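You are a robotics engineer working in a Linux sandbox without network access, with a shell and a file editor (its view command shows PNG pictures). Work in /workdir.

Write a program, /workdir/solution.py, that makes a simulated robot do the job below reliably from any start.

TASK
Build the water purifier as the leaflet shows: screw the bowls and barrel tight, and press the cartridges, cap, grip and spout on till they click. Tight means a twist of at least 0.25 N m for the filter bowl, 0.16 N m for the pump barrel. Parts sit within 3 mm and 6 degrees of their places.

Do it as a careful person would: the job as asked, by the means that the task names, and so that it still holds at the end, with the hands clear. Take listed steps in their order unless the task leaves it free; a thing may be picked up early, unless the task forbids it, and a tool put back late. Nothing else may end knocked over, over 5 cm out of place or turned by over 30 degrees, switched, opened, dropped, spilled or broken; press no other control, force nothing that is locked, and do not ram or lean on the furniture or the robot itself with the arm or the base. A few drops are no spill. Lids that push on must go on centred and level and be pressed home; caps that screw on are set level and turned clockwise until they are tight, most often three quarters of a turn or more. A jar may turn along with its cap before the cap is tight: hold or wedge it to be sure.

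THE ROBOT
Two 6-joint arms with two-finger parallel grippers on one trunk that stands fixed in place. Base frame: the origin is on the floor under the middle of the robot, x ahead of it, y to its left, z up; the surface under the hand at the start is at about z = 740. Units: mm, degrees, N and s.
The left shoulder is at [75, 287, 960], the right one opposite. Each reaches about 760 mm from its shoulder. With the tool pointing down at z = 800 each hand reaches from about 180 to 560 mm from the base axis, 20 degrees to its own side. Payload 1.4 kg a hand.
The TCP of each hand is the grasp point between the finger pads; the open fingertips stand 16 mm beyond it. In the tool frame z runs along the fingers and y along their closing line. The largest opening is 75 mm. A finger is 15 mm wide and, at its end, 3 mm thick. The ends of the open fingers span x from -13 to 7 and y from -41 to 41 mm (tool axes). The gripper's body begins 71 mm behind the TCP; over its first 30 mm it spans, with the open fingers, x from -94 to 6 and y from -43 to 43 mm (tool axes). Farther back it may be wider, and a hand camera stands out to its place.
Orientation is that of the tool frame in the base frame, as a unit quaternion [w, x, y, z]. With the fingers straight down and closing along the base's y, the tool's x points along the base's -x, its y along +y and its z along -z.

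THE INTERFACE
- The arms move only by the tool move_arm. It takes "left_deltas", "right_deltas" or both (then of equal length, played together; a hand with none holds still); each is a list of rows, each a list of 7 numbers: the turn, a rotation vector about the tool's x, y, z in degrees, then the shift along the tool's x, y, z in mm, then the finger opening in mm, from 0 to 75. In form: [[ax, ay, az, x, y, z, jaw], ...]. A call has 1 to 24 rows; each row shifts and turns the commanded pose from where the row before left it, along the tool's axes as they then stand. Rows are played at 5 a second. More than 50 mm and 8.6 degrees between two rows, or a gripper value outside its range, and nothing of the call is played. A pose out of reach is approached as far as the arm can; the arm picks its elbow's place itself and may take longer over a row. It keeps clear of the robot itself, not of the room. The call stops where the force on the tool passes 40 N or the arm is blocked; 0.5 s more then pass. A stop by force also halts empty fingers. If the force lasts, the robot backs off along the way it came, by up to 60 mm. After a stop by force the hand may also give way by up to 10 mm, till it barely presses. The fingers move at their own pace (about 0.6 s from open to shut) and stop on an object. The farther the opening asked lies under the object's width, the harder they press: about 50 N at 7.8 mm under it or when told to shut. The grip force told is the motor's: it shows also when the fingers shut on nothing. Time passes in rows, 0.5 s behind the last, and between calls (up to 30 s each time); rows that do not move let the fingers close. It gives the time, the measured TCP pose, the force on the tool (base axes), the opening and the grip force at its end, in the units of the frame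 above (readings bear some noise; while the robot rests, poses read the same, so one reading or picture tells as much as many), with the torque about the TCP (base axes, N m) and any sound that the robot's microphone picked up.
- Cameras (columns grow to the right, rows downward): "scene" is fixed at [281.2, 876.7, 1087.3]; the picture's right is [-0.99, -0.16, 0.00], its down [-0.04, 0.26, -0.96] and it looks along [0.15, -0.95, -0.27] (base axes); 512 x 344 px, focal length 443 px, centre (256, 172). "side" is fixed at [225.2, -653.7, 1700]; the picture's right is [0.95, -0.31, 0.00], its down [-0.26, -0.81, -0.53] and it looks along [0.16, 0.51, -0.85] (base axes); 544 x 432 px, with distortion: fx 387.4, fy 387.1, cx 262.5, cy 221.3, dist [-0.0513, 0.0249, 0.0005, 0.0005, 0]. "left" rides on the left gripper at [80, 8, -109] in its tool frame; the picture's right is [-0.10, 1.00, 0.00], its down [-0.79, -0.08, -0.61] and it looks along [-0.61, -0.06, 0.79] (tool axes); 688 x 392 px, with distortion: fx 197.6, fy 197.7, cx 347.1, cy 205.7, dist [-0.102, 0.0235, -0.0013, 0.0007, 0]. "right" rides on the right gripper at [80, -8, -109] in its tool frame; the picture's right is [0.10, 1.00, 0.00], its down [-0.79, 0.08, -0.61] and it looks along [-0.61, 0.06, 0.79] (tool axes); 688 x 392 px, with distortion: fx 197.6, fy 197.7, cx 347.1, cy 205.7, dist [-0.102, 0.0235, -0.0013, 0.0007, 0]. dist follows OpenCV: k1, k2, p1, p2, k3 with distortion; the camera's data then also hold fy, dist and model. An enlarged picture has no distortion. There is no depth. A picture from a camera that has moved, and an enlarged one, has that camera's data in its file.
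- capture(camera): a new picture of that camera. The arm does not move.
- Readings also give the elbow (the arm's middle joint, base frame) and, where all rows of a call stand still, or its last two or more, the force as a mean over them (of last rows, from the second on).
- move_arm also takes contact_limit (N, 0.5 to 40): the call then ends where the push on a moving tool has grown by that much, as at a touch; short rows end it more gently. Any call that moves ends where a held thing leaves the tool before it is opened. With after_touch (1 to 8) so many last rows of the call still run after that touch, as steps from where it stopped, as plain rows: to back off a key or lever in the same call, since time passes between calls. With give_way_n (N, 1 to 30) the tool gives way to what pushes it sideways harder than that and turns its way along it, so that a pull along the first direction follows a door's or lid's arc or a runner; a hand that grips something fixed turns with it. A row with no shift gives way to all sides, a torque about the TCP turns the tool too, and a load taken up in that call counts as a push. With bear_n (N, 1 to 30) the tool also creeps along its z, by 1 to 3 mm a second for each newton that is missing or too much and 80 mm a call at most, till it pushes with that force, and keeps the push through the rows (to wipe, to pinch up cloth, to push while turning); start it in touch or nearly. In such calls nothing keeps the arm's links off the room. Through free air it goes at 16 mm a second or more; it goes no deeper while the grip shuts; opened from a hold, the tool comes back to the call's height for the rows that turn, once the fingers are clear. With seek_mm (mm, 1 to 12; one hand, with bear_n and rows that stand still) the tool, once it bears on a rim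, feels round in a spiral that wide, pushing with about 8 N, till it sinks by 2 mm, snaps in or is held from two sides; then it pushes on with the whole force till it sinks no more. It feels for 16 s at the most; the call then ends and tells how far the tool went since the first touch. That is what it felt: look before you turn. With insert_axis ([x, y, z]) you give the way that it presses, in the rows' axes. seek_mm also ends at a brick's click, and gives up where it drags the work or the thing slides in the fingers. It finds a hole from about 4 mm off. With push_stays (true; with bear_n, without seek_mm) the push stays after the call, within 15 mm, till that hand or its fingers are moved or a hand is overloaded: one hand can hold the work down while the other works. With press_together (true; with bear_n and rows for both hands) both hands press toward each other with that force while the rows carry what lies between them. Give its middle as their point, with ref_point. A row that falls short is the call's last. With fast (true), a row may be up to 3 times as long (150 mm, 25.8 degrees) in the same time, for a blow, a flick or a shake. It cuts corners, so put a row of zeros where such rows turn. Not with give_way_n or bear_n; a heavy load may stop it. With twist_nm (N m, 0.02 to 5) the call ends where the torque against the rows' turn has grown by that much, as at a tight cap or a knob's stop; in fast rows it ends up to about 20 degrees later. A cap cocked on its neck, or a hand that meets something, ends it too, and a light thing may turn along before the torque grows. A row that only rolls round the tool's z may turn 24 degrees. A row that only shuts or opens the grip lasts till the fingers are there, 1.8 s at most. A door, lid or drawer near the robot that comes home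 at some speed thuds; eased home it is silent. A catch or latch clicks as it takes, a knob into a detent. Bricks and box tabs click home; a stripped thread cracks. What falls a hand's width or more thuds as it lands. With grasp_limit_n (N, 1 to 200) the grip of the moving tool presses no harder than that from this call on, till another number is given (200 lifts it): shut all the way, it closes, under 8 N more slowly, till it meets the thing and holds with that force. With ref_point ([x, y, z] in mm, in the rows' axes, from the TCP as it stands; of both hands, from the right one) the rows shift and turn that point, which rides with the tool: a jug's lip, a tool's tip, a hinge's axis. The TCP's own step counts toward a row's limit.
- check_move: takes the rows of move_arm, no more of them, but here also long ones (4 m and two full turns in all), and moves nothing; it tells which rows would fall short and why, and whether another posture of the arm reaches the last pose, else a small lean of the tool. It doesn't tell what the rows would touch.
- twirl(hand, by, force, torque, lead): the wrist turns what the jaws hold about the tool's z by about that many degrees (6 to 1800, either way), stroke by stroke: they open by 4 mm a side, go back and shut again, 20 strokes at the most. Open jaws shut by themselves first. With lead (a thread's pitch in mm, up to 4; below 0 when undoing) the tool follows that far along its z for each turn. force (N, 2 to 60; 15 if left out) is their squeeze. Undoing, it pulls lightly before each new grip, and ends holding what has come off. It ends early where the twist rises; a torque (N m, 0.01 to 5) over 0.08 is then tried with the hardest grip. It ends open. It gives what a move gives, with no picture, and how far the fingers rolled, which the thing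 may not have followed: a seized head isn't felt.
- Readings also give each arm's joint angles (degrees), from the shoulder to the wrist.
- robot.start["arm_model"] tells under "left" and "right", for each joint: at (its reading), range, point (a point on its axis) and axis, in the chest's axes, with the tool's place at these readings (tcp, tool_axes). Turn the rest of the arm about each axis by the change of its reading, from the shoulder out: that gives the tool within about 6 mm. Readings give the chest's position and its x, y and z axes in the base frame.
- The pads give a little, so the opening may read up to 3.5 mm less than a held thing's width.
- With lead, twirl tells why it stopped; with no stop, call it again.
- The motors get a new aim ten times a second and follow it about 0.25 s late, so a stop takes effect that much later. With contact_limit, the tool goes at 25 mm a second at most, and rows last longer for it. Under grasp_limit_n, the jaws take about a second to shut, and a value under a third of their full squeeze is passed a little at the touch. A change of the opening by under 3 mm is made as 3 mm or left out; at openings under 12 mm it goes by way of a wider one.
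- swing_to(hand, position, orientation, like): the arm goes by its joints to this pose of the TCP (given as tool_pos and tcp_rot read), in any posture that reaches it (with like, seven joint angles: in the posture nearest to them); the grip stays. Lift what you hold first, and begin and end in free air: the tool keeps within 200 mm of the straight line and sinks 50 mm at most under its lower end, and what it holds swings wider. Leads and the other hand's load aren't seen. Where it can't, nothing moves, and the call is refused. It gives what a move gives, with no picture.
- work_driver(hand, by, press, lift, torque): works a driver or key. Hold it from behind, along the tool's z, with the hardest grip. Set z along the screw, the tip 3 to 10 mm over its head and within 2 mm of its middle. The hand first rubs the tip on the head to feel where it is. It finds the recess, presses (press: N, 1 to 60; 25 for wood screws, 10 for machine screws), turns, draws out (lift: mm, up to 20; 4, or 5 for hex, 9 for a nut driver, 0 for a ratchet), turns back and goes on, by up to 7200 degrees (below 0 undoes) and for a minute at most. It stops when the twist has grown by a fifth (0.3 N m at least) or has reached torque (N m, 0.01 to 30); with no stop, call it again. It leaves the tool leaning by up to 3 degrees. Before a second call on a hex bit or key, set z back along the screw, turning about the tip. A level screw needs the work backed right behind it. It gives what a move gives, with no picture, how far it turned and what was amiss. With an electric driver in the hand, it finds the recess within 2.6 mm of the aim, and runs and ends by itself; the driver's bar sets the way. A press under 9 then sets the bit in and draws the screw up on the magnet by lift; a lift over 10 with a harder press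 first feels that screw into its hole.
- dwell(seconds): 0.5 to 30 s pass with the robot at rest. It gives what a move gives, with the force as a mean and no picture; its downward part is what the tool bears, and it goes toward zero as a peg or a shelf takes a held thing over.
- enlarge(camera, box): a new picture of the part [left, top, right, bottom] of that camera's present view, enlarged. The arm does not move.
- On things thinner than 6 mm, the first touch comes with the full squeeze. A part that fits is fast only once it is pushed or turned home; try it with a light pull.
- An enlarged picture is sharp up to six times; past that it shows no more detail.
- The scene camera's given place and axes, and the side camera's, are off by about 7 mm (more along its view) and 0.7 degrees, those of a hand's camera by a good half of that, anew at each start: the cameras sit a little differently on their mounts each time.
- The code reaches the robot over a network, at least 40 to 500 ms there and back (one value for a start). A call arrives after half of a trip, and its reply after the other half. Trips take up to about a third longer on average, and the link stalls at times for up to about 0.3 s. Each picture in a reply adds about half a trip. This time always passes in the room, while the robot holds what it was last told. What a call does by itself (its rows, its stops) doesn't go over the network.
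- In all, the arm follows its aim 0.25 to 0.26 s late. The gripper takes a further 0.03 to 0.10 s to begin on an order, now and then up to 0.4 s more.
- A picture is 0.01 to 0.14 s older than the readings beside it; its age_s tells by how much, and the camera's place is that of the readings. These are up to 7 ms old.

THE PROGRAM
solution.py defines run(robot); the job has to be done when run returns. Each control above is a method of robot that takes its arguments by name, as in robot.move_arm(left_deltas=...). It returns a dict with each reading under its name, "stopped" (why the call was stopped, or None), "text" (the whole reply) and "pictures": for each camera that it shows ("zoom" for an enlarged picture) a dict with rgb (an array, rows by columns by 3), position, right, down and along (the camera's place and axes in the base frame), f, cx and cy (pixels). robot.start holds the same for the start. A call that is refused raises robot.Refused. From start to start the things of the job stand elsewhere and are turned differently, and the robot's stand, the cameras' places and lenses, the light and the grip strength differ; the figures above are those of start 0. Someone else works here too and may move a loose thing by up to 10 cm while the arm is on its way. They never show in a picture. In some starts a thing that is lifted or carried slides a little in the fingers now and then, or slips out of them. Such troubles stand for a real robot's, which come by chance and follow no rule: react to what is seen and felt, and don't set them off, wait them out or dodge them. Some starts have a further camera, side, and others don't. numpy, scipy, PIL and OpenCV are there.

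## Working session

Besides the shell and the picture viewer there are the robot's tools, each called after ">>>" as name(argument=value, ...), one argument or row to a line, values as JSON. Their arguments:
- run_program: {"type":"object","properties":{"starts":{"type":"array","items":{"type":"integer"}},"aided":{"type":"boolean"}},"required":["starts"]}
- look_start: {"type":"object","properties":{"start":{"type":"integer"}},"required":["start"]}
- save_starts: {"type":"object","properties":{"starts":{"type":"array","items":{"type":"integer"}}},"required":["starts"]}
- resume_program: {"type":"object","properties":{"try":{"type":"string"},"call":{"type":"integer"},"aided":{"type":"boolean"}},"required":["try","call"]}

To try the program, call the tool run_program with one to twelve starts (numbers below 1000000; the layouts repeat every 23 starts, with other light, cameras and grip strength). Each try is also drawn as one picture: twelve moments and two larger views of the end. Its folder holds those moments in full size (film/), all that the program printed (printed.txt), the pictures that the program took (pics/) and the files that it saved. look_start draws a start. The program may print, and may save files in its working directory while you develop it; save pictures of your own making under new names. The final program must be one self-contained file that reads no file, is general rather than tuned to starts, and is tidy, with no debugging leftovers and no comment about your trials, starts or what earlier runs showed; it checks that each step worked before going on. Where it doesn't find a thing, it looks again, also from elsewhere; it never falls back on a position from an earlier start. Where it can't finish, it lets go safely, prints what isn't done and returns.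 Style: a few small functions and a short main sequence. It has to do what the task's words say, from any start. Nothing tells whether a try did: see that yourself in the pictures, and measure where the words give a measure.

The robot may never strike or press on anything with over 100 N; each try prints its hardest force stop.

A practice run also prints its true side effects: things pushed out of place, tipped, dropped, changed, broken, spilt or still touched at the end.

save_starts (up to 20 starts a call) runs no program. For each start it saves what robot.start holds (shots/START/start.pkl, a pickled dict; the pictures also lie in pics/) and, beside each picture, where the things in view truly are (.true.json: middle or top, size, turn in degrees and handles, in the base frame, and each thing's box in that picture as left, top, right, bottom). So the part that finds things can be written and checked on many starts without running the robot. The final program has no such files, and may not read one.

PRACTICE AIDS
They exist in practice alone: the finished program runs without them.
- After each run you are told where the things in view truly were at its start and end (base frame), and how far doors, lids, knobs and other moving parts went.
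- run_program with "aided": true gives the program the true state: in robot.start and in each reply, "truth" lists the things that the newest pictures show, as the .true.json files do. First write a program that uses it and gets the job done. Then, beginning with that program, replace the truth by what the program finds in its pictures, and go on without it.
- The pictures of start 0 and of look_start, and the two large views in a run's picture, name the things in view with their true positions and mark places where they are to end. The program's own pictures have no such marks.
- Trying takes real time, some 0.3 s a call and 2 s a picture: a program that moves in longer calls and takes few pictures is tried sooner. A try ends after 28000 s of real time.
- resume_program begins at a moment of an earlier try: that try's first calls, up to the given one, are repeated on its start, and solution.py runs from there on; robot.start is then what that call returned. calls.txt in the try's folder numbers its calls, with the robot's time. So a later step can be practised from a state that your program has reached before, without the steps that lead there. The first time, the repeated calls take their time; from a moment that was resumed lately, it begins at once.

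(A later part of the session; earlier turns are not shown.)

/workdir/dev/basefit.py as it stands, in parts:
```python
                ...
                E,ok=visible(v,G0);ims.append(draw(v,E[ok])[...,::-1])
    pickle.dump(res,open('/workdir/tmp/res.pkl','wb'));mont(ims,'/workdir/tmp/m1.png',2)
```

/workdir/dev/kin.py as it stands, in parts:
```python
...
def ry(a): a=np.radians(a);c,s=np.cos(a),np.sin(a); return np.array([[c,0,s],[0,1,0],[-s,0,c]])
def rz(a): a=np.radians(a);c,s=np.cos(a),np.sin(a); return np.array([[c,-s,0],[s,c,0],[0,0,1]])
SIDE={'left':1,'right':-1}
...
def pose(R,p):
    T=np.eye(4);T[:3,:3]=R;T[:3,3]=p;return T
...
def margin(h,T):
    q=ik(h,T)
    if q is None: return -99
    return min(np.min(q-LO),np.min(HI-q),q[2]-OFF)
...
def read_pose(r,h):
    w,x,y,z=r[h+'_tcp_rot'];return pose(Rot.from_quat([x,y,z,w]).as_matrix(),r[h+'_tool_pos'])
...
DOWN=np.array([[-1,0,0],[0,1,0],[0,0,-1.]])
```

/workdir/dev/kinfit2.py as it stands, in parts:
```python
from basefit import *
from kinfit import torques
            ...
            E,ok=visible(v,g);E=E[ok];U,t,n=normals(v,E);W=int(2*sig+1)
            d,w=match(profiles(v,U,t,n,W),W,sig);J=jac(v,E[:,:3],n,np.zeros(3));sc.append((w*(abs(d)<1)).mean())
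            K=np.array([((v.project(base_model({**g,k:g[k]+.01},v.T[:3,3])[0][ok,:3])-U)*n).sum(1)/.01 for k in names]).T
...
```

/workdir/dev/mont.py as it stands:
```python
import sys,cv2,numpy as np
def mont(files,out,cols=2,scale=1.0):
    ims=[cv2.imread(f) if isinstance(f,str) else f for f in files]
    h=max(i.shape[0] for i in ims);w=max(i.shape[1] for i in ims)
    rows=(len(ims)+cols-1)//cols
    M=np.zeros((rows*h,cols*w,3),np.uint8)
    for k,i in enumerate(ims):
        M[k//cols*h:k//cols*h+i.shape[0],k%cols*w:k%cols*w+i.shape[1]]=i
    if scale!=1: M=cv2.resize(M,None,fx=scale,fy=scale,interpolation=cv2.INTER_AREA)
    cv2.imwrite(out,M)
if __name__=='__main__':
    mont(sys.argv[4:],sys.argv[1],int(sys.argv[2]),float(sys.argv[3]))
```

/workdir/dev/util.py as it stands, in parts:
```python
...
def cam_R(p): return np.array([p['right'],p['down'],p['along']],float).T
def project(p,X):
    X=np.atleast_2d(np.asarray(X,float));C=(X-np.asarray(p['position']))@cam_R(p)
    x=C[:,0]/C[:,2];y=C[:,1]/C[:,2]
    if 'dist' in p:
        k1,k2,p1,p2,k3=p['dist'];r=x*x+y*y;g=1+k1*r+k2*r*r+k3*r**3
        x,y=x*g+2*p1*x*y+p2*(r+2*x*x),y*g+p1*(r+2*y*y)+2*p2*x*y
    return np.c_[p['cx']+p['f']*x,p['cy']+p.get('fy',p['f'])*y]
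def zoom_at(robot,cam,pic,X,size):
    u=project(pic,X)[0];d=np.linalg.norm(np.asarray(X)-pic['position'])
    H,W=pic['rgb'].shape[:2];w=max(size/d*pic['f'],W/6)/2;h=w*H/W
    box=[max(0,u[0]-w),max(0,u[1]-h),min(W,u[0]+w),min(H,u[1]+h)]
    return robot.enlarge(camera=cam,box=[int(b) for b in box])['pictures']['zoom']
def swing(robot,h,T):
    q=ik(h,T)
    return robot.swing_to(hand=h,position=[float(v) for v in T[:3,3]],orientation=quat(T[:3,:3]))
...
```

```bash
cd /workdir/dev; cat > vis.py <<'EOF'
from util import *
def inv(T): return np.linalg.inv(T)
def unit(v): return v/np.linalg.norm(v,axis=-1,keepdims=True)
def apply(T,X): return np.asarray(X,float)@T[:3,:3].T+T[:3,3]
def shift(x=0,y=0,z=0): return pose(np.eye(3),[x,y,z])
def twist(w,c=np.zeros(3)):
    R=Rot.from_rotvec(w[:3],degrees=True).as_matrix();return pose(R,c-R@c+w[3:])
def untwist(T,c=np.zeros(3)):
    return np.r_[Rot.from_matrix(T[:3,:3]).as_rotvec(degrees=True),apply(T,c)-c]
ANY,ONWOOD,BRIGHT,BRASS,BLUE,RED=(0,0,0),(1.5,0,-1.1),(-.33,-.33,-.33),(-.6,-.3,.8),(.8,0,-.8),(-.8,.8,0)
class View:
    def __init__(s,p,T=None):
        s.rgb=p['rgb'];s.f=p['f'];s.c=np.array([p['cx'],p['cy']])-0.5
        s.T=pose(Rot.from_matrix(cam_R(p)).as_matrix(),p['position']) if T is None else T
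        s.img=cv2.GaussianBlur(np.sqrt(s.rgb.astype(np.float32)+4),(0,0),0.7)
    def project(s,X):
        C=(X-s.T[:3,3])@s.T[:3,:3];return s.c+s.f*C[...,:2]/np.maximum(C[...,2:],1)
    def sample(s,U):
        U=U.astype(np.float32);return cv2.remap(s.img,U[...,0].reshape(len(U),-1),U[...,1].reshape(len(U),-1),cv2.INTER_LINEAR,borderMode=cv2.BORDER_REPLICATE).reshape(*U.shape[:-1],3)
    def inside(s,U,m=3):
        return (U>m).all(-1)&(U<np.array(s.rgb.shape[1::-1])-m-1).all(-1)
def boxp(lo,hi):
    return np.r_[np.c_[np.eye(3),-np.array(hi,float)],np.c_[-np.eye(3),lo]]
def cylp(y,r,z0,z1):
    a=np.arange(16)*np.pi/8;n=np.c_[np.cos(a),np.sin(a),0*a]
    return np.r_[np.c_[n,-n[:,1]*y-r*0.98],[[0,0,1,-z1],[0,0,-1,z0]]]
def hidden(X,eye,solids,eps=0.3):
    out=np.zeros(len(X),bool)
    for P in solids:
        a=X@P[:,:3].T+P[:,3]+eps;b=P[:,:3]@eye+P[:,3]+eps
        with np.errstate(all='ignore'): t=a/(a-b)
        lo=np.where(a>0,np.where(b<0,t,9),0).max(1);hi=np.where((a<=0)&(b>0),t,1).min(1)
        out|=lo<hi
    return out
# edge rows: point, tangent, outward, colour step
def rim(y,r,z,n,k=ANY,up=0):
    a=np.arange(n)*2*np.pi/n;c,s,o=np.cos(a),np.sin(a),0*a
    return np.c_[r*c,y+r*s,o+z,-s,c,o,c*(1-abs(up)),s*(1-abs(up)),o+up,np.tile(k,(n,1))]
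def line(a,b,n,out,k=ANY):
    a,b=np.array(a,float),np.array(b,float);t=(np.arange(n)+.5)[:,None]/n
    return np.c_[a+t*(b-a),np.tile(np.r_[unit(b-a),out,k],(n,1))]
def flanks(y,r,z0,z1,eye,n,k=ANY):
    a=np.arctan2(eye[1]-y,eye[0]);d=np.arccos(min(1,r/np.hypot(eye[0],eye[1]-y)))
    O=[np.array([np.cos(b),np.sin(b),0]) for b in(a-d,a+d)]
    return np.vstack([line(r*o+[0,y,z0],r*o+[0,y,z1],n,o,k) for o in O])
def normals(v,E):
    U=v.project(E[:,:3]);t=unit(v.project(E[:,:3]+0.1*E[:,3:6])-U+1e-9);n=np.c_[-t[:,1],t[:,0]]
    n*=np.where(((v.project(E[:,:3]+0.1*E[:,6:9])-U)*n).sum(1)<0,-1,1)[:,None]
    return U,t,n
def profiles(v,E,U,t,n,W):
    k=np.arange(-W-1,W+2)
    P=U[:,None,None]+k[None,:,None,None]*n[:,None,None]+np.array([-1.5,0,1.5])[None,None,:,None]*t[:,None,None]
    C=v.sample(P).mean(2);G=C[:,2:]-C[:,:-2]
    L=G.mean(2,keepdims=True)
    return np.where(E[:,9:12].any(1)[:,None],np.maximum((G*E[:,None,9:12]).sum(2),0),np.sqrt(L[...,0]**2+6*((G-L)**2).mean(2)))
def match(G,W,sig):
    k=np.arange(-W,W+1)
    peak=np.zeros_like(G,bool);peak[:,1:-1]=(G[:,1:-1]>=G[:,2:])&(G[:,1:-1]>G[:,:-2])
    S=np.where(peak,G/(G+0.6),0)*np.exp(-0.5*(k/sig)**2)
    i=np.clip(S.argmax(1),1,2*W-1);j=np.arange(len(G))
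    a,b,c=G[j,i-1],G[j,i],G[j,i+1]
    d=k[i]+np.clip(0.5*(a-c)/(a-2*b+c-1e-6),-.5,.5)
    return d,np.where(S.max(1)>0,b*b/(b*b+0.3**2),0)
def jac(v,X,n,c):
    C=(X-v.T[:3,3])@v.T[:3,:3]
    g=(v.f/C[:,2:])*np.c_[n,-(n*C[:,:2]).sum(1)/C[:,2]]@v.T[:3,:3].T
    return np.c_[np.cross(X-c,g)*np.pi/180,g]
def draw(v,E,col=(255,255,0),im=None):
    im=v.rgb.copy() if im is None else im
    for u in v.project(E[:,:3]): cv2.circle(im,(int(u[0]*16),int(u[1]*16)),12,col,-1,cv2.LINE_AA,4)
    return im
G0=dict(L=145,W=36,H=26,yp=105,ys=25,yc=-60,yo=-125,rp=9.5,hp=14,rb=19,hb=18,rs=5,hs=10.5,ro=12,ho=18,ri=6,rB=20.5,rP=10.9,rho=2.,tw=12,tl=167,th=3,bz=.5,bw=35.5)
def base_model(g,eye):
    L,W,H=g['L'],g['W'],g['H'];E=[];rho=g['rho']
    S=[boxp([-W+1.2,-L+1.2,0],[W-1.2,L-1.2,H-1.2])]
    def edge(c0,c1,n1,n2,n):
        n1,n2=np.array(n1,float),np.array(n2,float);c0=np.array(c0)-rho*(n1+n2);c1=np.array(c1)-rho*(n1+n2)
        a,b=(eye-c0)@n1,(eye-c0)@n2
        d=unit(-n1-n2 if a*b>0 else abs(b)*n1+abs(a)*n2)
        E.append(line(c0+rho*d,c1+rho*d,n,d,ONWOOD))
    for s in(-1,1):
        edge([s*W,-L+3,H],[s*W,L-3,H],[s,0,0],[0,0,1],40)
        edge([-W+3,s*L,H],[W-3,s*L,H],[0,s,0],[0,0,1],14)
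        E+=[line([s*g['bw'],-L+3,g['bz']],[s*g['bw'],L-3,g['bz']],30,[s*.1,0,-1],ONWOOD),line([-g['tw']+1,s*g['tl'],g['th']],[g['tw']-1,s*g['tl'],g['th']],6,[0,s,0],BLUE)]+[line([t*g['tw'],s*(L+2),g['th']],[t*g['tw'],s*(g['tl']-1),g['th']],5,[t,0,0],BLUE) for t in(-1,1)]
        for t in(-1,1): edge([s*W,t*L,5],[s*W,t*L,H-3],[s,0,0],[0,t,0],5)
    E+=[rim(g['yp'],g['rp'],H+g['hp'],24,BRASS),flanks(g['yp'],g['rP'],H+2,H+9,eye,3,BRASS),rim(g['yp'],g['rP'],H+.5,24,BRASS)];S+=[cylp(g['yp'],g['rp'],H,H+g['hp']),cylp(g['yp'],g['rP']-.3,H-2,H+10)]
    for y in(g['ys'],g['yc']):
        z=H+g['hb']
        E+=[rim(y,g['rb'],z,36,BRIGHT),rim(y,g['rs']-.7,z+g['hs'],12,BRIGHT),flanks(y,g['rs'],z+1,z+g['hs']-2,eye,3,BRIGHT),flanks(y,g['rB'],H+2,H+11,eye,3,BRIGHT)]
        S+=[cylp(y,g['rb'],H,z),cylp(y,g['rB'],H,H+12),cylp(y,g['rs']-.7,z,z+g['hs'])]
    y=g['yo'];E+=[rim(y,g['ro'],H+g['ho'],24,BRASS),rim(y,g['ri'],H+g['ho'],12,(.33,.33,.33)),rim(y,g['ro'],H,24,BRASS),flanks(y,g['ro'],H+2,H+g['ho']-2,eye,4,BRASS)];S.append(cylp(y,g['ro'],H-2,H+g['ho']))
    return np.vstack(E),S
def visible(v,g):
    eye=v.T[:3,3];E,S=base_model(g,eye)
    return E,~hidden(E[:,:3],eye,S)&v.inside(v.project(E[:,:3]))
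def refine(v,g,sigs=(6,6,4,4,3,2,2,1.5,1.5,1.2,1.2)):
    for sig in sigs:
        E,ok=visible(v,g);E=E[ok];U,t,n=normals(v,E);W=int(2*sig+1)
        d,w=match(profiles(v,E,U,t,n,W),W,sig);J=jac(v,E[:,:3],n,np.zeros(3));x=np.zeros(6)
        for _ in range(4):
            ww=w/(1+((d-J@x)/(sig/2))**2)**2;Hm=J.T@(J*ww[:,None])+np.eye(6)*.02;x=np.linalg.solve(Hm,J.T@(ww*d))
        v.T=inv(twist(x))@v.T
    return (w*(abs(d-J@x)<1)).mean(),Hm
EOF
sed -i 's/^from basefit import \*/from vis import */; s/profiles(v,U/profiles(v,E,U/' kinfit2.py; time python3 kinfit2.py
```

```text
0.7559662871907571 {'L': 144.73, 'W': 36.79, 'H': 25.76, 'yp': 105.0, 'ys': 25.0, 'yc': -59.93, 'yo': -125.0, 'rp': 9.94, 'hp': 13.65, 'rb': 19.05, 'hb': 17.98, 'rs': 5.23, 'hs': 10.6, 'ro': 11.64, 'ho': 17.29, 'ri': 5.8, 'rB': 20.52, 'rP': 10.95, 'rho': 3.38, 'tw': 12.33, 'tl': 167.08, 'th': 3.15, 'bz': 0.5, 'bw': 35.43}
0.7591263729527483 {'L': 144.68, 'W': 36.76, 'H': 25.72, 'yp': 105.0, 'ys': 25.0, 'yc': -59.89, 'yo': -125.0, 'rp': 9.99, 'hp': 13.62, 'rb': 19.04, 'hb': 18.03, 'rs': 5.27, 'hs': 10.54, 'ro': 11.53, 'ho': 17.01, 'ri': 5.71, 'rB': 20.51, 'rP': 10.94, 'rho': 3.32, 'tw': 12.33, 'tl': 167.02, 'th': 3.18, 'bz': 0.5, 'bw': 35.4}
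0 [2.44 0.28 0.17] [0.15 0.19 0.16 0.74 1.35 0.49] 
 [[ 0.55  0.7  -0.9   0.54  2.64 -0.44  0.05  0.08  0.06 -0.17 -2.85  1.67 -0.01  0.07  0.41]
 [ 0.59 -0.07  0.45 -1.77  1.45  1.15 -0.19  0.29  0.19  2.81  3.95 -5.81  0.06  0.13  0.  ]]
    16 right [19 32 76 58 92 11] [ 0.12 -0.63  0.08 -0.84  1.24  0.23] [ 0.29 -0.01 -0.  ]
    27 right [ 9 37 62 71 84 22] [-0.06 -0.32 -0.39  0.68 -3.04 -0.22] [ 0.18  0.1  -0.02]
1 [-7.66 -2.85  2.55] [0.21 0.28 0.19 0.92 1.38 0.79] 
 [[-0.54  0.88 -1.31  4.1  -1.16 -2.53 -0.18  0.2   0.32 -0.79  0.2   8.04 -0.03  0.03  0.68]
 [ 0.35 -1.1   1.99 -1.6   0.15  0.28 -0.44  0.23  0.18  0.46  7.7  -1.1   0.11  0.08 -0.23]]
    6 left [ 22   8 101  52  76 -37] [ 0.36 -0.64  0.01  0.62  0.76  0.56] [0.42 0.08 0.  ]
    25 right [21 50 41 80 83 23] [ 0.17 -0.93 -0.41  0.63 -4.19 -0.88] [ 0.18  0.11 -0.02]
    29 right [ 46  12 120   7  95 -17] [-0.54 -0.06 -0.08 -2.2   3.03 -0.02] [ 0.94 -0.06  0.03]
5 [-9.75  2.4   1.25] [0.27 1.01 0.17 0.98 1.07 0.76] 
 [[ 0.6  -0.72  1.99 -1.03  0.23 -2.06 -0.04 -0.08 -0.03  1.2   5.43 -9.8   0.09  0.04 -0.27]
 [-0.55  0.59 -0.59  3.42 -1.21  2.03  0.23  0.11  0.13  1.25  0.22 -1.57 -0.    0.07  0.39]]
    0 left [35 58 35 77 95 29] [-0.55 -0.93  0.03 -1.92 -0.42  0.75] [ 0.21 -0.   -0.  ]
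    3 left [20 27 89 25 67 15] [-0.07  5.57  0.23 -1.37  0.13 -1.34] [ 0.88  0.21 -0.05]
    13 left [ 34  18  97  24  83 -57] [ 0.88  0.28  0.13 -0.91  0.65  0.61] [ 0.99 -0.01  0.05]
    15 left [ 27  -1 143 -18  68 -16] [ 0.74  0.04  0.05 -0.33 -1.    0.28] [1.21 0.11 0.  ]
10 [-1.12 -0.61  0.33] [0.23 0.24 0.16 1.47 1.75 0.71] 
 [[-0.74  2.91 -3.18  4.73  0.42 -2.08 -0.09 -0.05  0.02  0.98 -0.54 -2.23 -0.08  0.02  0.49]
 [ 0.11 -0.15  1.21 -1.96  0.01  0.11 -0.53 -0.07 -0.09  1.62  2.88 -3.33  0.09  0.04 -0.16]]
    2 left [ 48  51  47  51 113  35] [ 0.04  0.04 -0.26  0.91 -3.76  0.12] [ 0.73 -0.16 -0.  ]
    6 left [38 52 34 78 94 10] [ 0.41  0.12 -0.26 -5.33 -3.72 -0.22] [ 0.37 -0.02  0.  ]
    9 left [45 38 77 35 81 -4] [ 0.66  0.19  0.26  1.68  5.91 -1.09] [ 0.69  0.07 -0.01]
    13 left [ 59  49  39  73 113  77] [ 0.26 -0.04  0.17  3.91  0.86 -0.36] [ 0.49 -0.14 -0.02]
    18 right [ 31  50  52  57 101  28] [ 0.27 -0.72  0.1  -0.89  0.73  0.21] [ 0.46 -0.06 -0.  ]
real	1m23.552s
user	1m20.208s
sys	0m0.667s
```

```bash
cd /workdir
cat > solution.py <<'EOF'
import sys,time; sys.path.insert(0,'/workdir/dev')
from util import *
def aim(h,c,target,roll=0):
    best=None
    for roll in range(-180,180,15):
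      for off in (10,20):
        d=np.array(target,float)-c;d/=np.linalg.norm(d)
        y=np.cross(d,[0,0,-1.]);y/=np.linalg.norm(y)
        R=np.array([np.cross(y,d),y,d]).T@rz(roll)@ry(off)
        T=pose(R,c-R@[80,8*SIDE[h],-109]);m=margin(h,T)-abs(roll)*.2
        if margin(h,T)>3 and (best is None or m>best[0]): best=(m,T)
    return best[1]
def run(robot):
    out={}
    for h in SIDE:
        out['own',h]=robot.enlarge(camera=h,box=[200,130,490,300])['pictures']['zoom']
    out['full']=robot.enlarge(camera='left',box=[0,0,688,392])['pictures']['zoom']
    swing(robot,'left',aim('left',np.array([380,330,1000.]),[380,-200,1000]))
    for k,roll in enumerate((0,90,-90,45)):
        r=swing(robot,'right',pose(DOWN@rz(roll),[360,-250,900]))
        r=robot.dwell(seconds=.5)
        p=robot.capture(camera='left')['pictures']['left']
        out['left',k]=(zoom_at(robot,'left',p,[380,-250,1010],560),read_pose(r,'right'))
        out['left2',k]=(zoom_at(robot,'left',p,[380,-250,930],260),read_pose(r,'right'))
        out['scene',k]=(zoom_at(robot,'scene',robot.start['pictures']['scene'],[380,-250,990],400),read_pose(r,'right'))
    for g in (50,30,8,0):
        r=robot.move_arm(right_deltas=[[0,0,0,0,0,0,g]]*4)
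        out['gap',g]=(robot.enlarge(camera='right',box=[260,140,440,260])['pictures']['zoom'],r['right_finger_gap'])
        print(g,r['right_finger_gap'],r['right_grip_force'])
    pickle.dump(out,open('log.pkl','wb'))
EOF
```

```text
(no output)
```

>>> run_program(
  starts=[5],
)

```text
start 5: the program ran to its end; ended at 41 s after 36 calls; force stops 0; side effects: none; picture: runs/008_start5/film.png
truly, at the start (base frame, mm): bowl seal middle [450.0, -338.0, 752.0], turned -90.0 degrees; bowl seal middle [450.0, -422.0, 752.0], turned -90.0 degrees; pump piston middle [560.0, 160.0, 806.0], turned -90.0 degrees; sediment cartridge middle [617.0, -194.0, 756.0], turned 6.0 degrees; carbon cartridge middle [322.0, -473.0, 756.0], turned -34.0 degrees; filter bowl middle [651.0, -330.0, 767.0], turned -155.0 degrees; filter bowl middle [520.0, -407.0, 767.0], turned -119.0 degrees; pump barrel middle [627.0, -66.0, 756.0], turned 81.0 degrees; barrel cap middle [424.0, -63.0, 747.0], turned 99.0 degrees; pump grip middle [455.0, 377.0, 755.0], turned 132.0 degrees; purifier spout middle [673.0, 195.0, 747.0], turned 173.0 degrees
truly, at the end (base frame, mm): bowl seal middle [450.0, -338.0, 752.0], turned -90.0 degrees; bowl seal middle [450.0, -422.0, 752.0], turned -90.0 degrees; pump piston middle [560.0, 160.0, 806.0], turned -90.0 degrees; sediment cartridge middle [617.0, -194.0, 756.0], turned 6.0 degrees; carbon cartridge middle [322.0, -473.0, 756.0], turned -34.0 degrees; filter bowl middle [651.0, -330.0, 767.0], turned -155.0 degrees; filter bowl middle [520.0, -407.0, 767.0], turned -119.0 degrees; pump barrel middle [627.0, -66.0, 756.0], turned 81.0 degrees; barrel cap middle [424.0, -63.0, 747.0], turned 99.0 degrees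; pump grip middle [455.0, 377.0, 755.0], turned 132.0 degrees; purifier spout middle [673.0, 195.0, 747.0], turned 173.0 degrees
50 49.9 0.0
30 29.9 0.0
8 8.1 0.1
0 0.0 45.5
```

```bash
cd /workdir; cat > /tmp/a.py <<'EOF'
import sys;sys.path.insert(0,'/workdir/dev')
from vis import *
from mont import mont
out=pickle.load(open('runs/008_start5/log.pkl','rb'))
def ortho(p,T,plane,off):
    s=2.2
    a,z=np.meshgrid(np.arange(-150,150,1/s),np.arange(-290,30,1/s))
    X=np.stack([a,0*a+off,z] if plane=='x' else [0*a+off,a,z],-1).reshape(-1,3)
    u=project(p,apply(T,X)).astype(np.float32).reshape(*a.shape,2)
    im=cv2.remap(p['rgb'],u[...,0],u[...,1],cv2.INTER_LINEAR)
    im=(255*(im/255.)**.6).astype(np.uint8)[...,::-1].copy()
    for v in range(-140,150,20): cv2.putText(im,str(v),(int((v+150)*s)-10,12),0,.35,(0,255,255)); cv2.line(im,(int((v+150)*s),14),(int((v+150)*s),22),(0,255,255))
    for v in range(-280,30,20):
        cv2.putText(im,str(v),(0,int((v+290)*s)+4),0,.35,(0,255,255))
        for w in range(-120,150,20): cv2.circle(im,(int((w+150)*s),int((v+290)*s)),1,(0,255,255),-1)
    return im
mont([ortho(*out['scene',0],'x',0),ortho(*out['scene',1],'y',-20),ortho(*out['left',0],'x',0),ortho(*out['left',2],'y',-20)],'tmp/m1.png',2)
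g=lambda p:(255*(p['rgb'][...,::-1]/255.)**.7).astype(np.uint8)
mont([g(out['own','right']),g(out['gap',30][0]),g(out['gap',0][0]),g(out['full'])],'tmp/m2.png',2)
print({k:v for k,v in out['full'].items() if k!='rgb'})
EOF
python3 /tmp/a.py
```

```text
{'position': array([ 220.3,  409.4, 1085. ]), 'right': array([0.1 , 1.  , 0.02]), 'down': array([ 0.8 , -0.09,  0.6 ]), 'along': array([ 0.6 , -0.04, -0.8 ]), 'f': 178.8, 'cx': 346.9, 'cy': 204.1, 'age_s': 0.022}
```

View /workdir/tmp/m1.png

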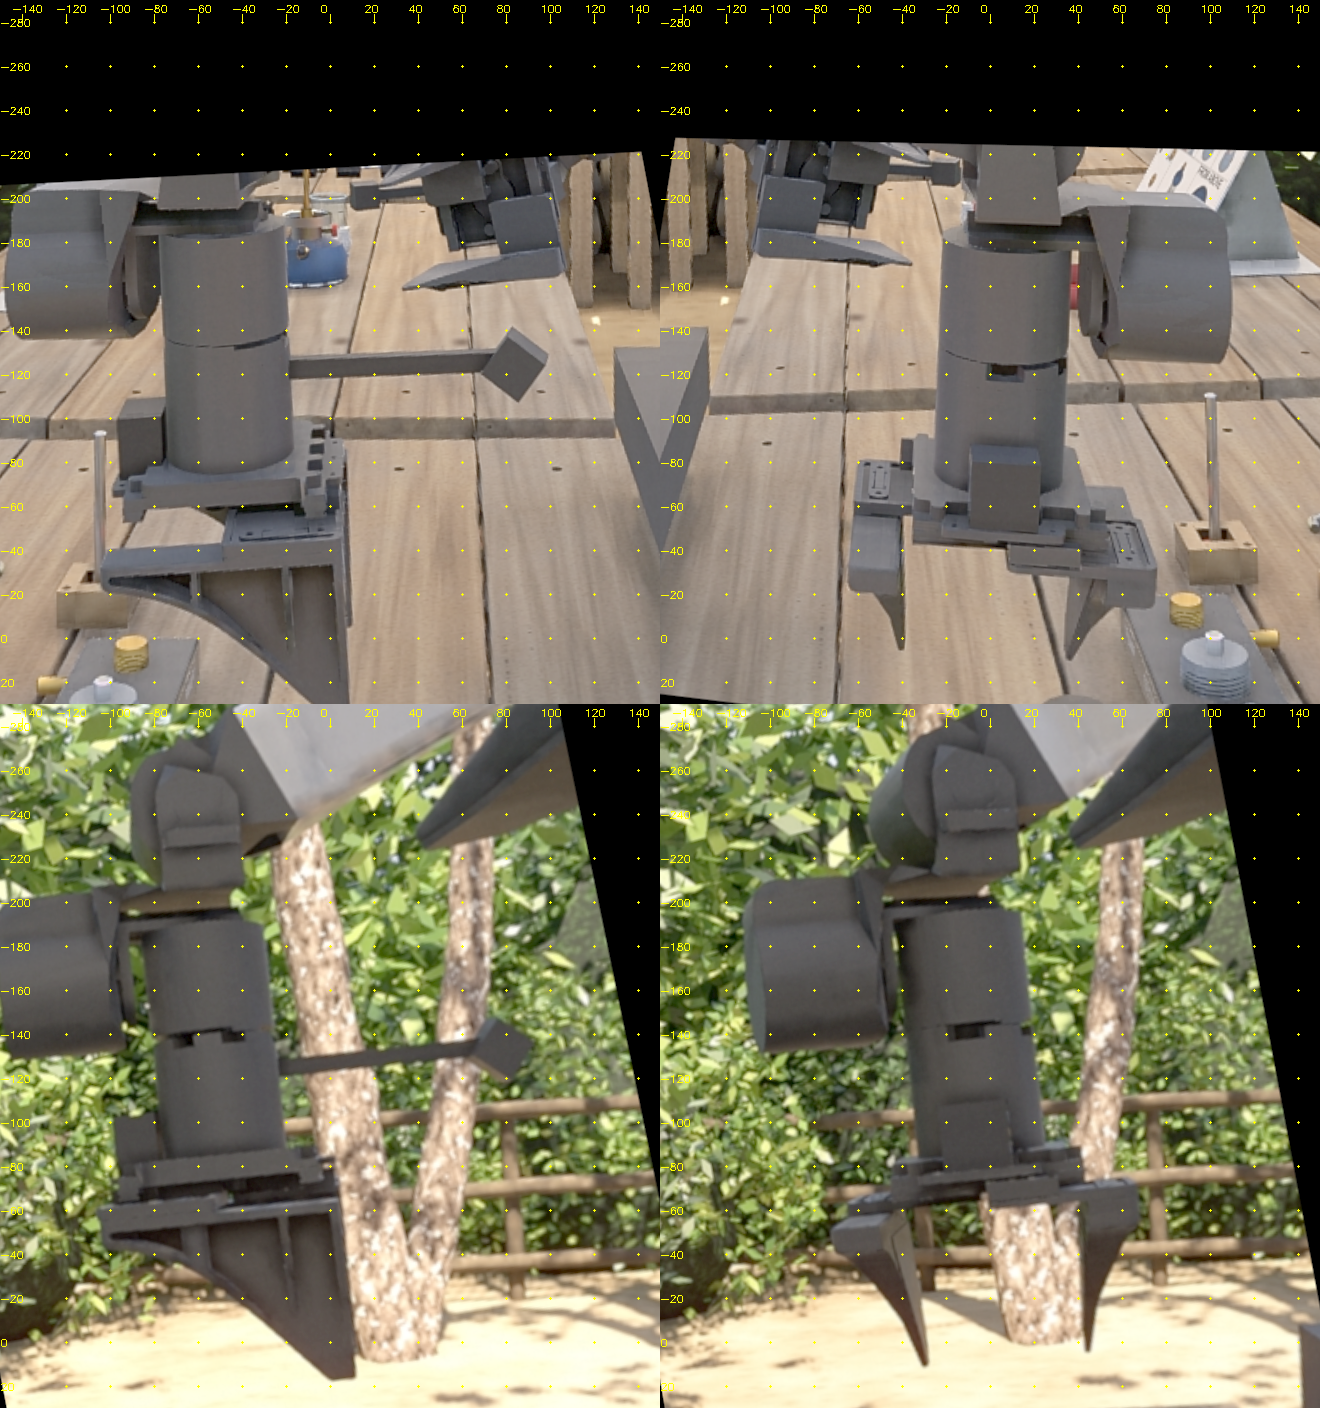

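View /workdir/tmp/m2.png

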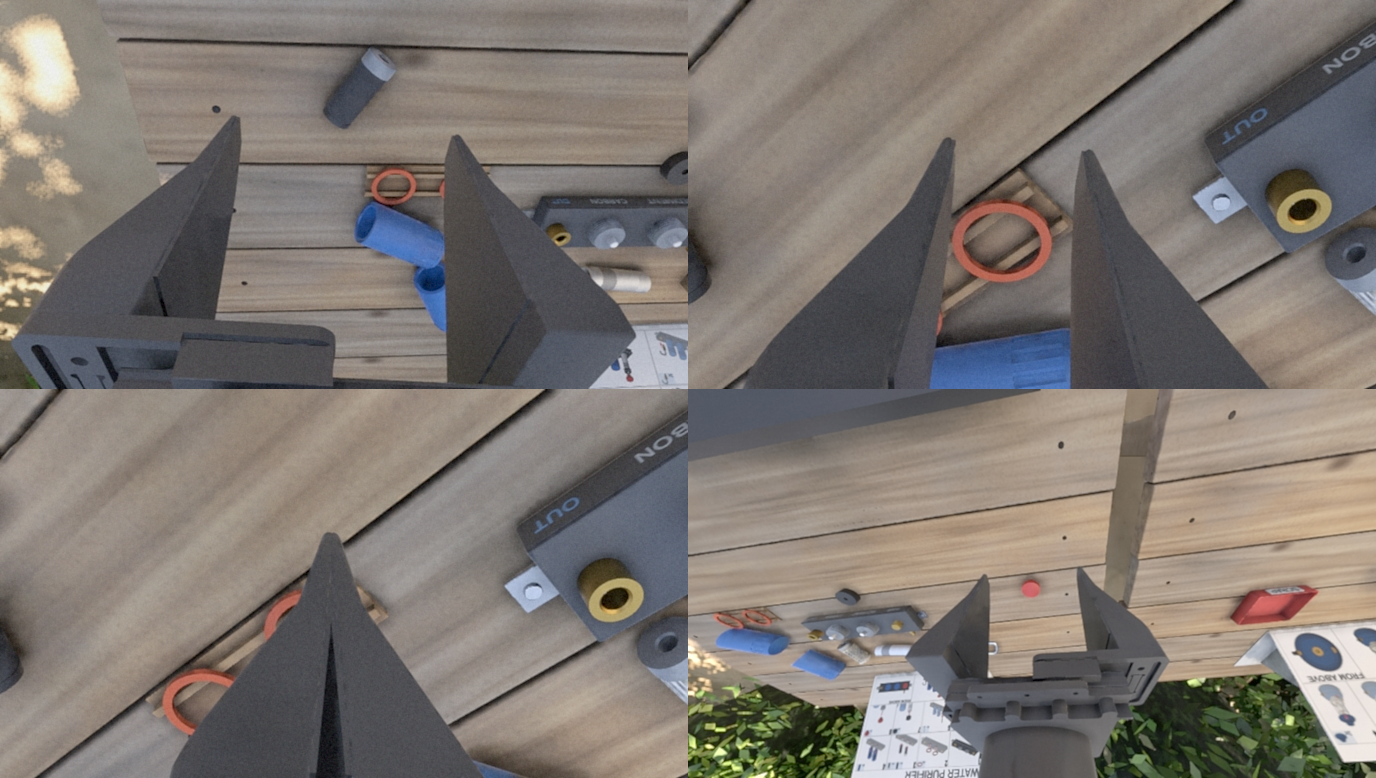

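```bash
cd /workdir
cat > solution.py <<'EOF'
import sys,time; sys.path.insert(0,'/workdir/dev')
from vis import *
def rows(Ts,jaw=75): return [[float(v) for v in np.r_[untwist(inv(a)@b),jaw]] for a,b in zip(Ts,Ts[1:])]
def run(robot):
    h='right'
    T=pose(rz(25)@ry(-45)@DOWN,[500,-90,900]);qc=ik(h,T)
    r=swing(robot,h,T);q0=qc.copy()
    def step(dq,n=1,hold=0,tag=''):
        nonlocal qc
        qs=[qc+dq*min(k,n)/n for k in range(n+1+hold)];qc=qs[-1]
        r=robot.move_arm(right_deltas=rows([fk(h,q) for q in qs]))
        q=ik(h,read_pose(r,h))
        print(tag,'cmd',(qc-q0)[1].round(2),'q',q-q0,'lag',qc-q,'F',r['right_contact_force'],r['right_ft_torque'])
    step(np.zeros(6))
    for k in range(8): step(np.ones(6)*.3)
    step(np.zeros(6),1,5,'hold')
    for k in range(12): step(-np.ones(6)*.3)
    for n in(1,2,4,8):
        step(np.ones(6)*4,n,0,f'n{n}');step(-np.ones(6)*4,n,0,f'n{n}')
    step(np.zeros(6),1,5,'hold')
EOF
```

```text
(no output)
```

>>> run_program(
  starts=[1],
)

```text
start 1: the program crashed; ended at 21 s after 24 calls; force stops 0; side effects: none; picture: runs/009_start1/film.png
truly, at the start (base frame, mm): bowl seal middle [450.0, -188.0, 752.0], turned -90.0 degrees; bowl seal middle [450.0, -272.0, 752.0], turned -90.0 degrees; pump piston middle [560.0, 310.0, 806.0], turned -90.0 degrees; sediment cartridge middle [422.0, -71.0, 756.0], turned 31.0 degrees; carbon cartridge middle [568.0, -220.0, 756.0], turned -117.0 degrees; filter bowl middle [622.0, 120.0, 767.0], turned -17.0 degrees; filter bowl middle [630.0, 9.0, 767.0], turned 8.0 degrees; pump barrel middle [521.0, 251.0, 756.0], turned -17.0 degrees; barrel cap middle [369.0, 370.0, 747.0], turned -33.0 degrees; pump grip middle [512.0, 403.0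, 755.0], turned 12.0 degrees; purifier spout middle [426.0, 53.0, 747.0], turned 78.0 degrees
truly, at the end (base frame, mm): bowl seal middle [450.0, -188.0, 752.0], turned -90.0 degrees; bowl seal middle [450.0, -272.0, 752.0], turned -90.0 degrees; pump piston middle [560.0, 310.0, 806.0], turned -90.0 degrees; sediment cartridge middle [422.0, -71.0, 756.0], turned 31.0 degrees; carbon cartridge middle [568.0, -220.0, 756.0], turned -117.0 degrees; filter bowl middle [622.0, 120.0, 767.0], turned -17.0 degrees; filter bowl middle [630.0, 9.0, 767.0], turned 8.0 degrees; pump barrel middle [521.0, 251.0, 756.0], turned -17.0 degrees; barrel cap middle [369.0, 370.0, 747.0], turned -33.0 degrees; pump grip middle [512.0, 403.0, 755.0], turned 12.0 degrees; purifier spout middle [426.0, 53.0, 747.0], turned 78.0 degrees; leaflet middle [860.0, 65.0, 873.0], turned -85.0 degrees
2.31 1.58 2.21 1.81 2.28 2.11] lag [0.09 0.82 0.19 0.59 0.12 0.29] F [-0.9, -1.5, 0.0] [0.03, -0.04, 0.07]
hold cmd 2.4 q [2.25 1.56 2.23 1.79 2.1  2.  ] lag [0.15 0.84 0.17 0.61 0.3  0.4 ] F [0.2, -0.4, 0.5] [0.01, -0.07, 0.06]
 cmd 2.1 q [2.09 1.57 2.1  2.03 2.12 1.95] lag [ 0.01  0.53  0.    0.07 -0.02  0.15] F [0.8, -0.1, 0.6] [0.0, 0.03, -0.05]
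 cmd 1.8 q [1.99 1.56 2.17 1.96 2.09 1.98] lag [-0.19  0.24 -0.37 -0.16 -0.29 -0.18] F [-1.3, -1.2, -1.2] [-0.01, 0.0, 0.01]
 cmd 1.5 q [1.73 1.5  2.15 1.79 1.87 1.79] lag [-0.23 -0.   -0.65 -0.29 -0.37 -0.29] F [0.7, 1.0, 0.1] [-0.01, 0.04, -0.03]
 cmd 1.2 q [1.46 1.54 1.69 1.41 1.59 1.41] lag [-0.26 -0.34 -0.49 -0.21 -0.39 -0.21] F [1.1, 0.9, -0.7] [-0.01, 0.12, 0.0]
 cmd 0.9 q [1.26 1.52 1.7  0.88 1.33 1.51] lag [-0.36 -0.62 -0.8   0.02 -0.43 -0.61] F [1.9, 0.7, 0.2] [-0.05, 0.06, 0.04]
 cmd 0.6 q [0.83 1.44 1.57 0.81 0.9  0.97] lag [-0.23 -0.84 -0.97 -0.21 -0.3  -0.37] F [-0.9, -0.3, -0.8] [0.0, -0.02, -0.03]
 cmd 0.3 q [0.41 1.41 0.96 0.68 0.65 0.55] lag [-0.11 -1.11 -0.66 -0.38 -0.35 -0.25] F [-0.3, 0.2, -1.4] [0.02, 0.02, -0.05]
 cmd 0.0 q [ 0.12  0.86  0.93 -0.13  0.38  0.26] lag [-0.12 -0.86 -0.93  0.13 -0.38 -0.26] F [0.9, 0.0, -1.2] [-0.07, 0.01, -0.04]
 cmd -0.3 q [-0.07  0.73  0.42 -0.02  0.26  0.17] lag [-0.23 -1.03 -0.72 -0.28 -0.56 -0.47] F [0.5, 0.6, -2.4] [0.03, -0.01, -0.06]
 cmd -0.6 q [-0.38  0.49 -0.36 -0.   -0.   -0.11] lag [-0.22 -1.09 -0.24 -0.6  -0.6  -0.49] F [1.8, 1.7, -1.3] [0.0, 0.06, -0.07]
 cmd -0.9 q [-0.55  0.23 -0.43 -0.33 -0.19 -0.14] lag [-0.35 -1.13 -0.47 -0.57 -0.71 -0.76] F [1.2, 1.4, -1.0] [-0.01, 0.05, -0.09]
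 cmd -1.2 q [-0.87 -0.2  -0.32 -0.8  -0.52 -0.41] lag [-0.33 -1.   -0.88 -0.4  -0.68 -0.79] F [-0.1, 0.3, -1.7] [0.0, 0.07, -0.06]
Traceback (most recent call last):
  File "solution.py", line 19, in run
    step(np.ones(6)*4,n,0,f'n{n}');step(-np.ones(6)*4,n,0,f'n{n}')
    ~~~~^^^^^^^^^^^^^^^^^^^^^^^^^^
  File "solution.py", line 11, in step
    r=robot.move_arm(right_deltas=rows([fk(h,q) for q in qs]))
Refused: row 1 steps farther than a row can; nothing moved
```

```bash
cd /workdir; cat $(ls -d runs/*/ | tail -1)printed.txt | cut -c1-170 | head -16
```

```text
 cmd 0.0 q [ 0.18 -0.66 -0.76  0.55 -0.22 -0.21] lag [-0.18  0.66  0.76 -0.55  0.22  0.21] F [-0.6, -0.4, 1.2] [0.0, -0.01, 0.04]
 cmd 0.3 q [ 0.25 -0.47  0.08  0.42 -0.14 -0.21] lag [ 0.05  0.77  0.22 -0.12  0.44  0.51] F [0.4, 1.6, 1.1] [-0.04, 0.06, 0.04]
 cmd 0.6 q [ 0.37 -0.31  0.38  0.37  0.26  0.28] lag [0.23 0.91 0.22 0.23 0.34 0.32] F [1.4, -0.2, 1.2] [-0.08, 0.03, -0.01]
 cmd 0.9 q [0.54 0.05 0.62 0.65 0.34 0.51] lag [0.36 0.85 0.28 0.25 0.56 0.39] F [0.4, -1.2, 0.9] [-0.03, 0.01, 0.03]
 cmd 1.2 q [0.96 0.36 0.88 0.84 0.9  0.67] lag [0.24 0.84 0.32 0.36 0.3  0.53] F [-1.9, -1.1, 0.3] [-0.01, -0.05, 0.02]
 cmd 1.5 q [1.14 0.86 1.09 1.07 0.89 1.08] lag [0.36 0.64 0.41 0.43 0.61 0.42] F [-2.1, -1.5, 1.1] [0.03, -0.04, 0.06]
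 cmd 1.8 q [1.43 1.2  1.35 1.51 1.21 1.34] lag [0.37 0.6  0.45 0.29 0.59 0.46] F [1.8, 0.6, 1.2] [-0.03, -0.01, 0.02]
 cmd 2.1 q [1.91 1.37 1.62 1.79 1.78 1.55] lag [0.19 0.73 0.48 0.31 0.32 0.55] F [2.2, -0.4, 0.4] [0.02, -0.03, 0.05]
 cmd 2.4 q [2.31 1.58 2.21 1.81 2.28 2.11] lag [0.09 0.82 0.19 0.59 0.12 0.29] F [-0.9, -1.5, 0.0] [0.03, -0.04, 0.07]
hold cmd 2.4 q [2.25 1.56 2.23 1.79 2.1  2.  ] lag [0.15 0.84 0.17 0.61 0.3  0.4 ] F [0.2, -0.4, 0.5] [0.01, -0.07, 0.06]
 cmd 2.1 q [2.09 1.57 2.1  2.03 2.12 1.95] lag [ 0.01  0.53  0.    0.07 -0.02  0.15] F [0.8, -0.1, 0.6] [0.0, 0.03, -0.05]
 cmd 1.8 q [1.99 1.56 2.17 1.96 2.09 1.98] lag [-0.19  0.24 -0.37 -0.16 -0.29 -0.18] F [-1.3, -1.2, -1.2] [-0.01, 0.0, 0.01]
 cmd 1.5 q [1.73 1.5  2.15 1.79 1.87 1.79] lag [-0.23 -0.   -0.65 -0.29 -0.37 -0.29] F [0.7, 1.0, 0.1] [-0.01, 0.04, -0.03]
 cmd 1.2 q [1.46 1.54 1.69 1.41 1.59 1.41] lag [-0.26 -0.34 -0.49 -0.21 -0.39 -0.21] F [1.1, 0.9, -0.7] [-0.01, 0.12, 0.0]
 cmd 0.9 q [1.26 1.52 1.7  0.88 1.33 1.51] lag [-0.36 -0.62 -0.8   0.02 -0.43 -0.61] F [1.9, 0.7, 0.2] [-0.05, 0.06, 0.04]
 cmd 0.6 q [0.83 1.44 1.57 0.81 0.9  0.97] lag [-0.23 -0.84 -0.97 -0.21 -0.3  -0.37] F [-0.9, -0.3, -0.8] [0.0, -0.02, -0.03]
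```

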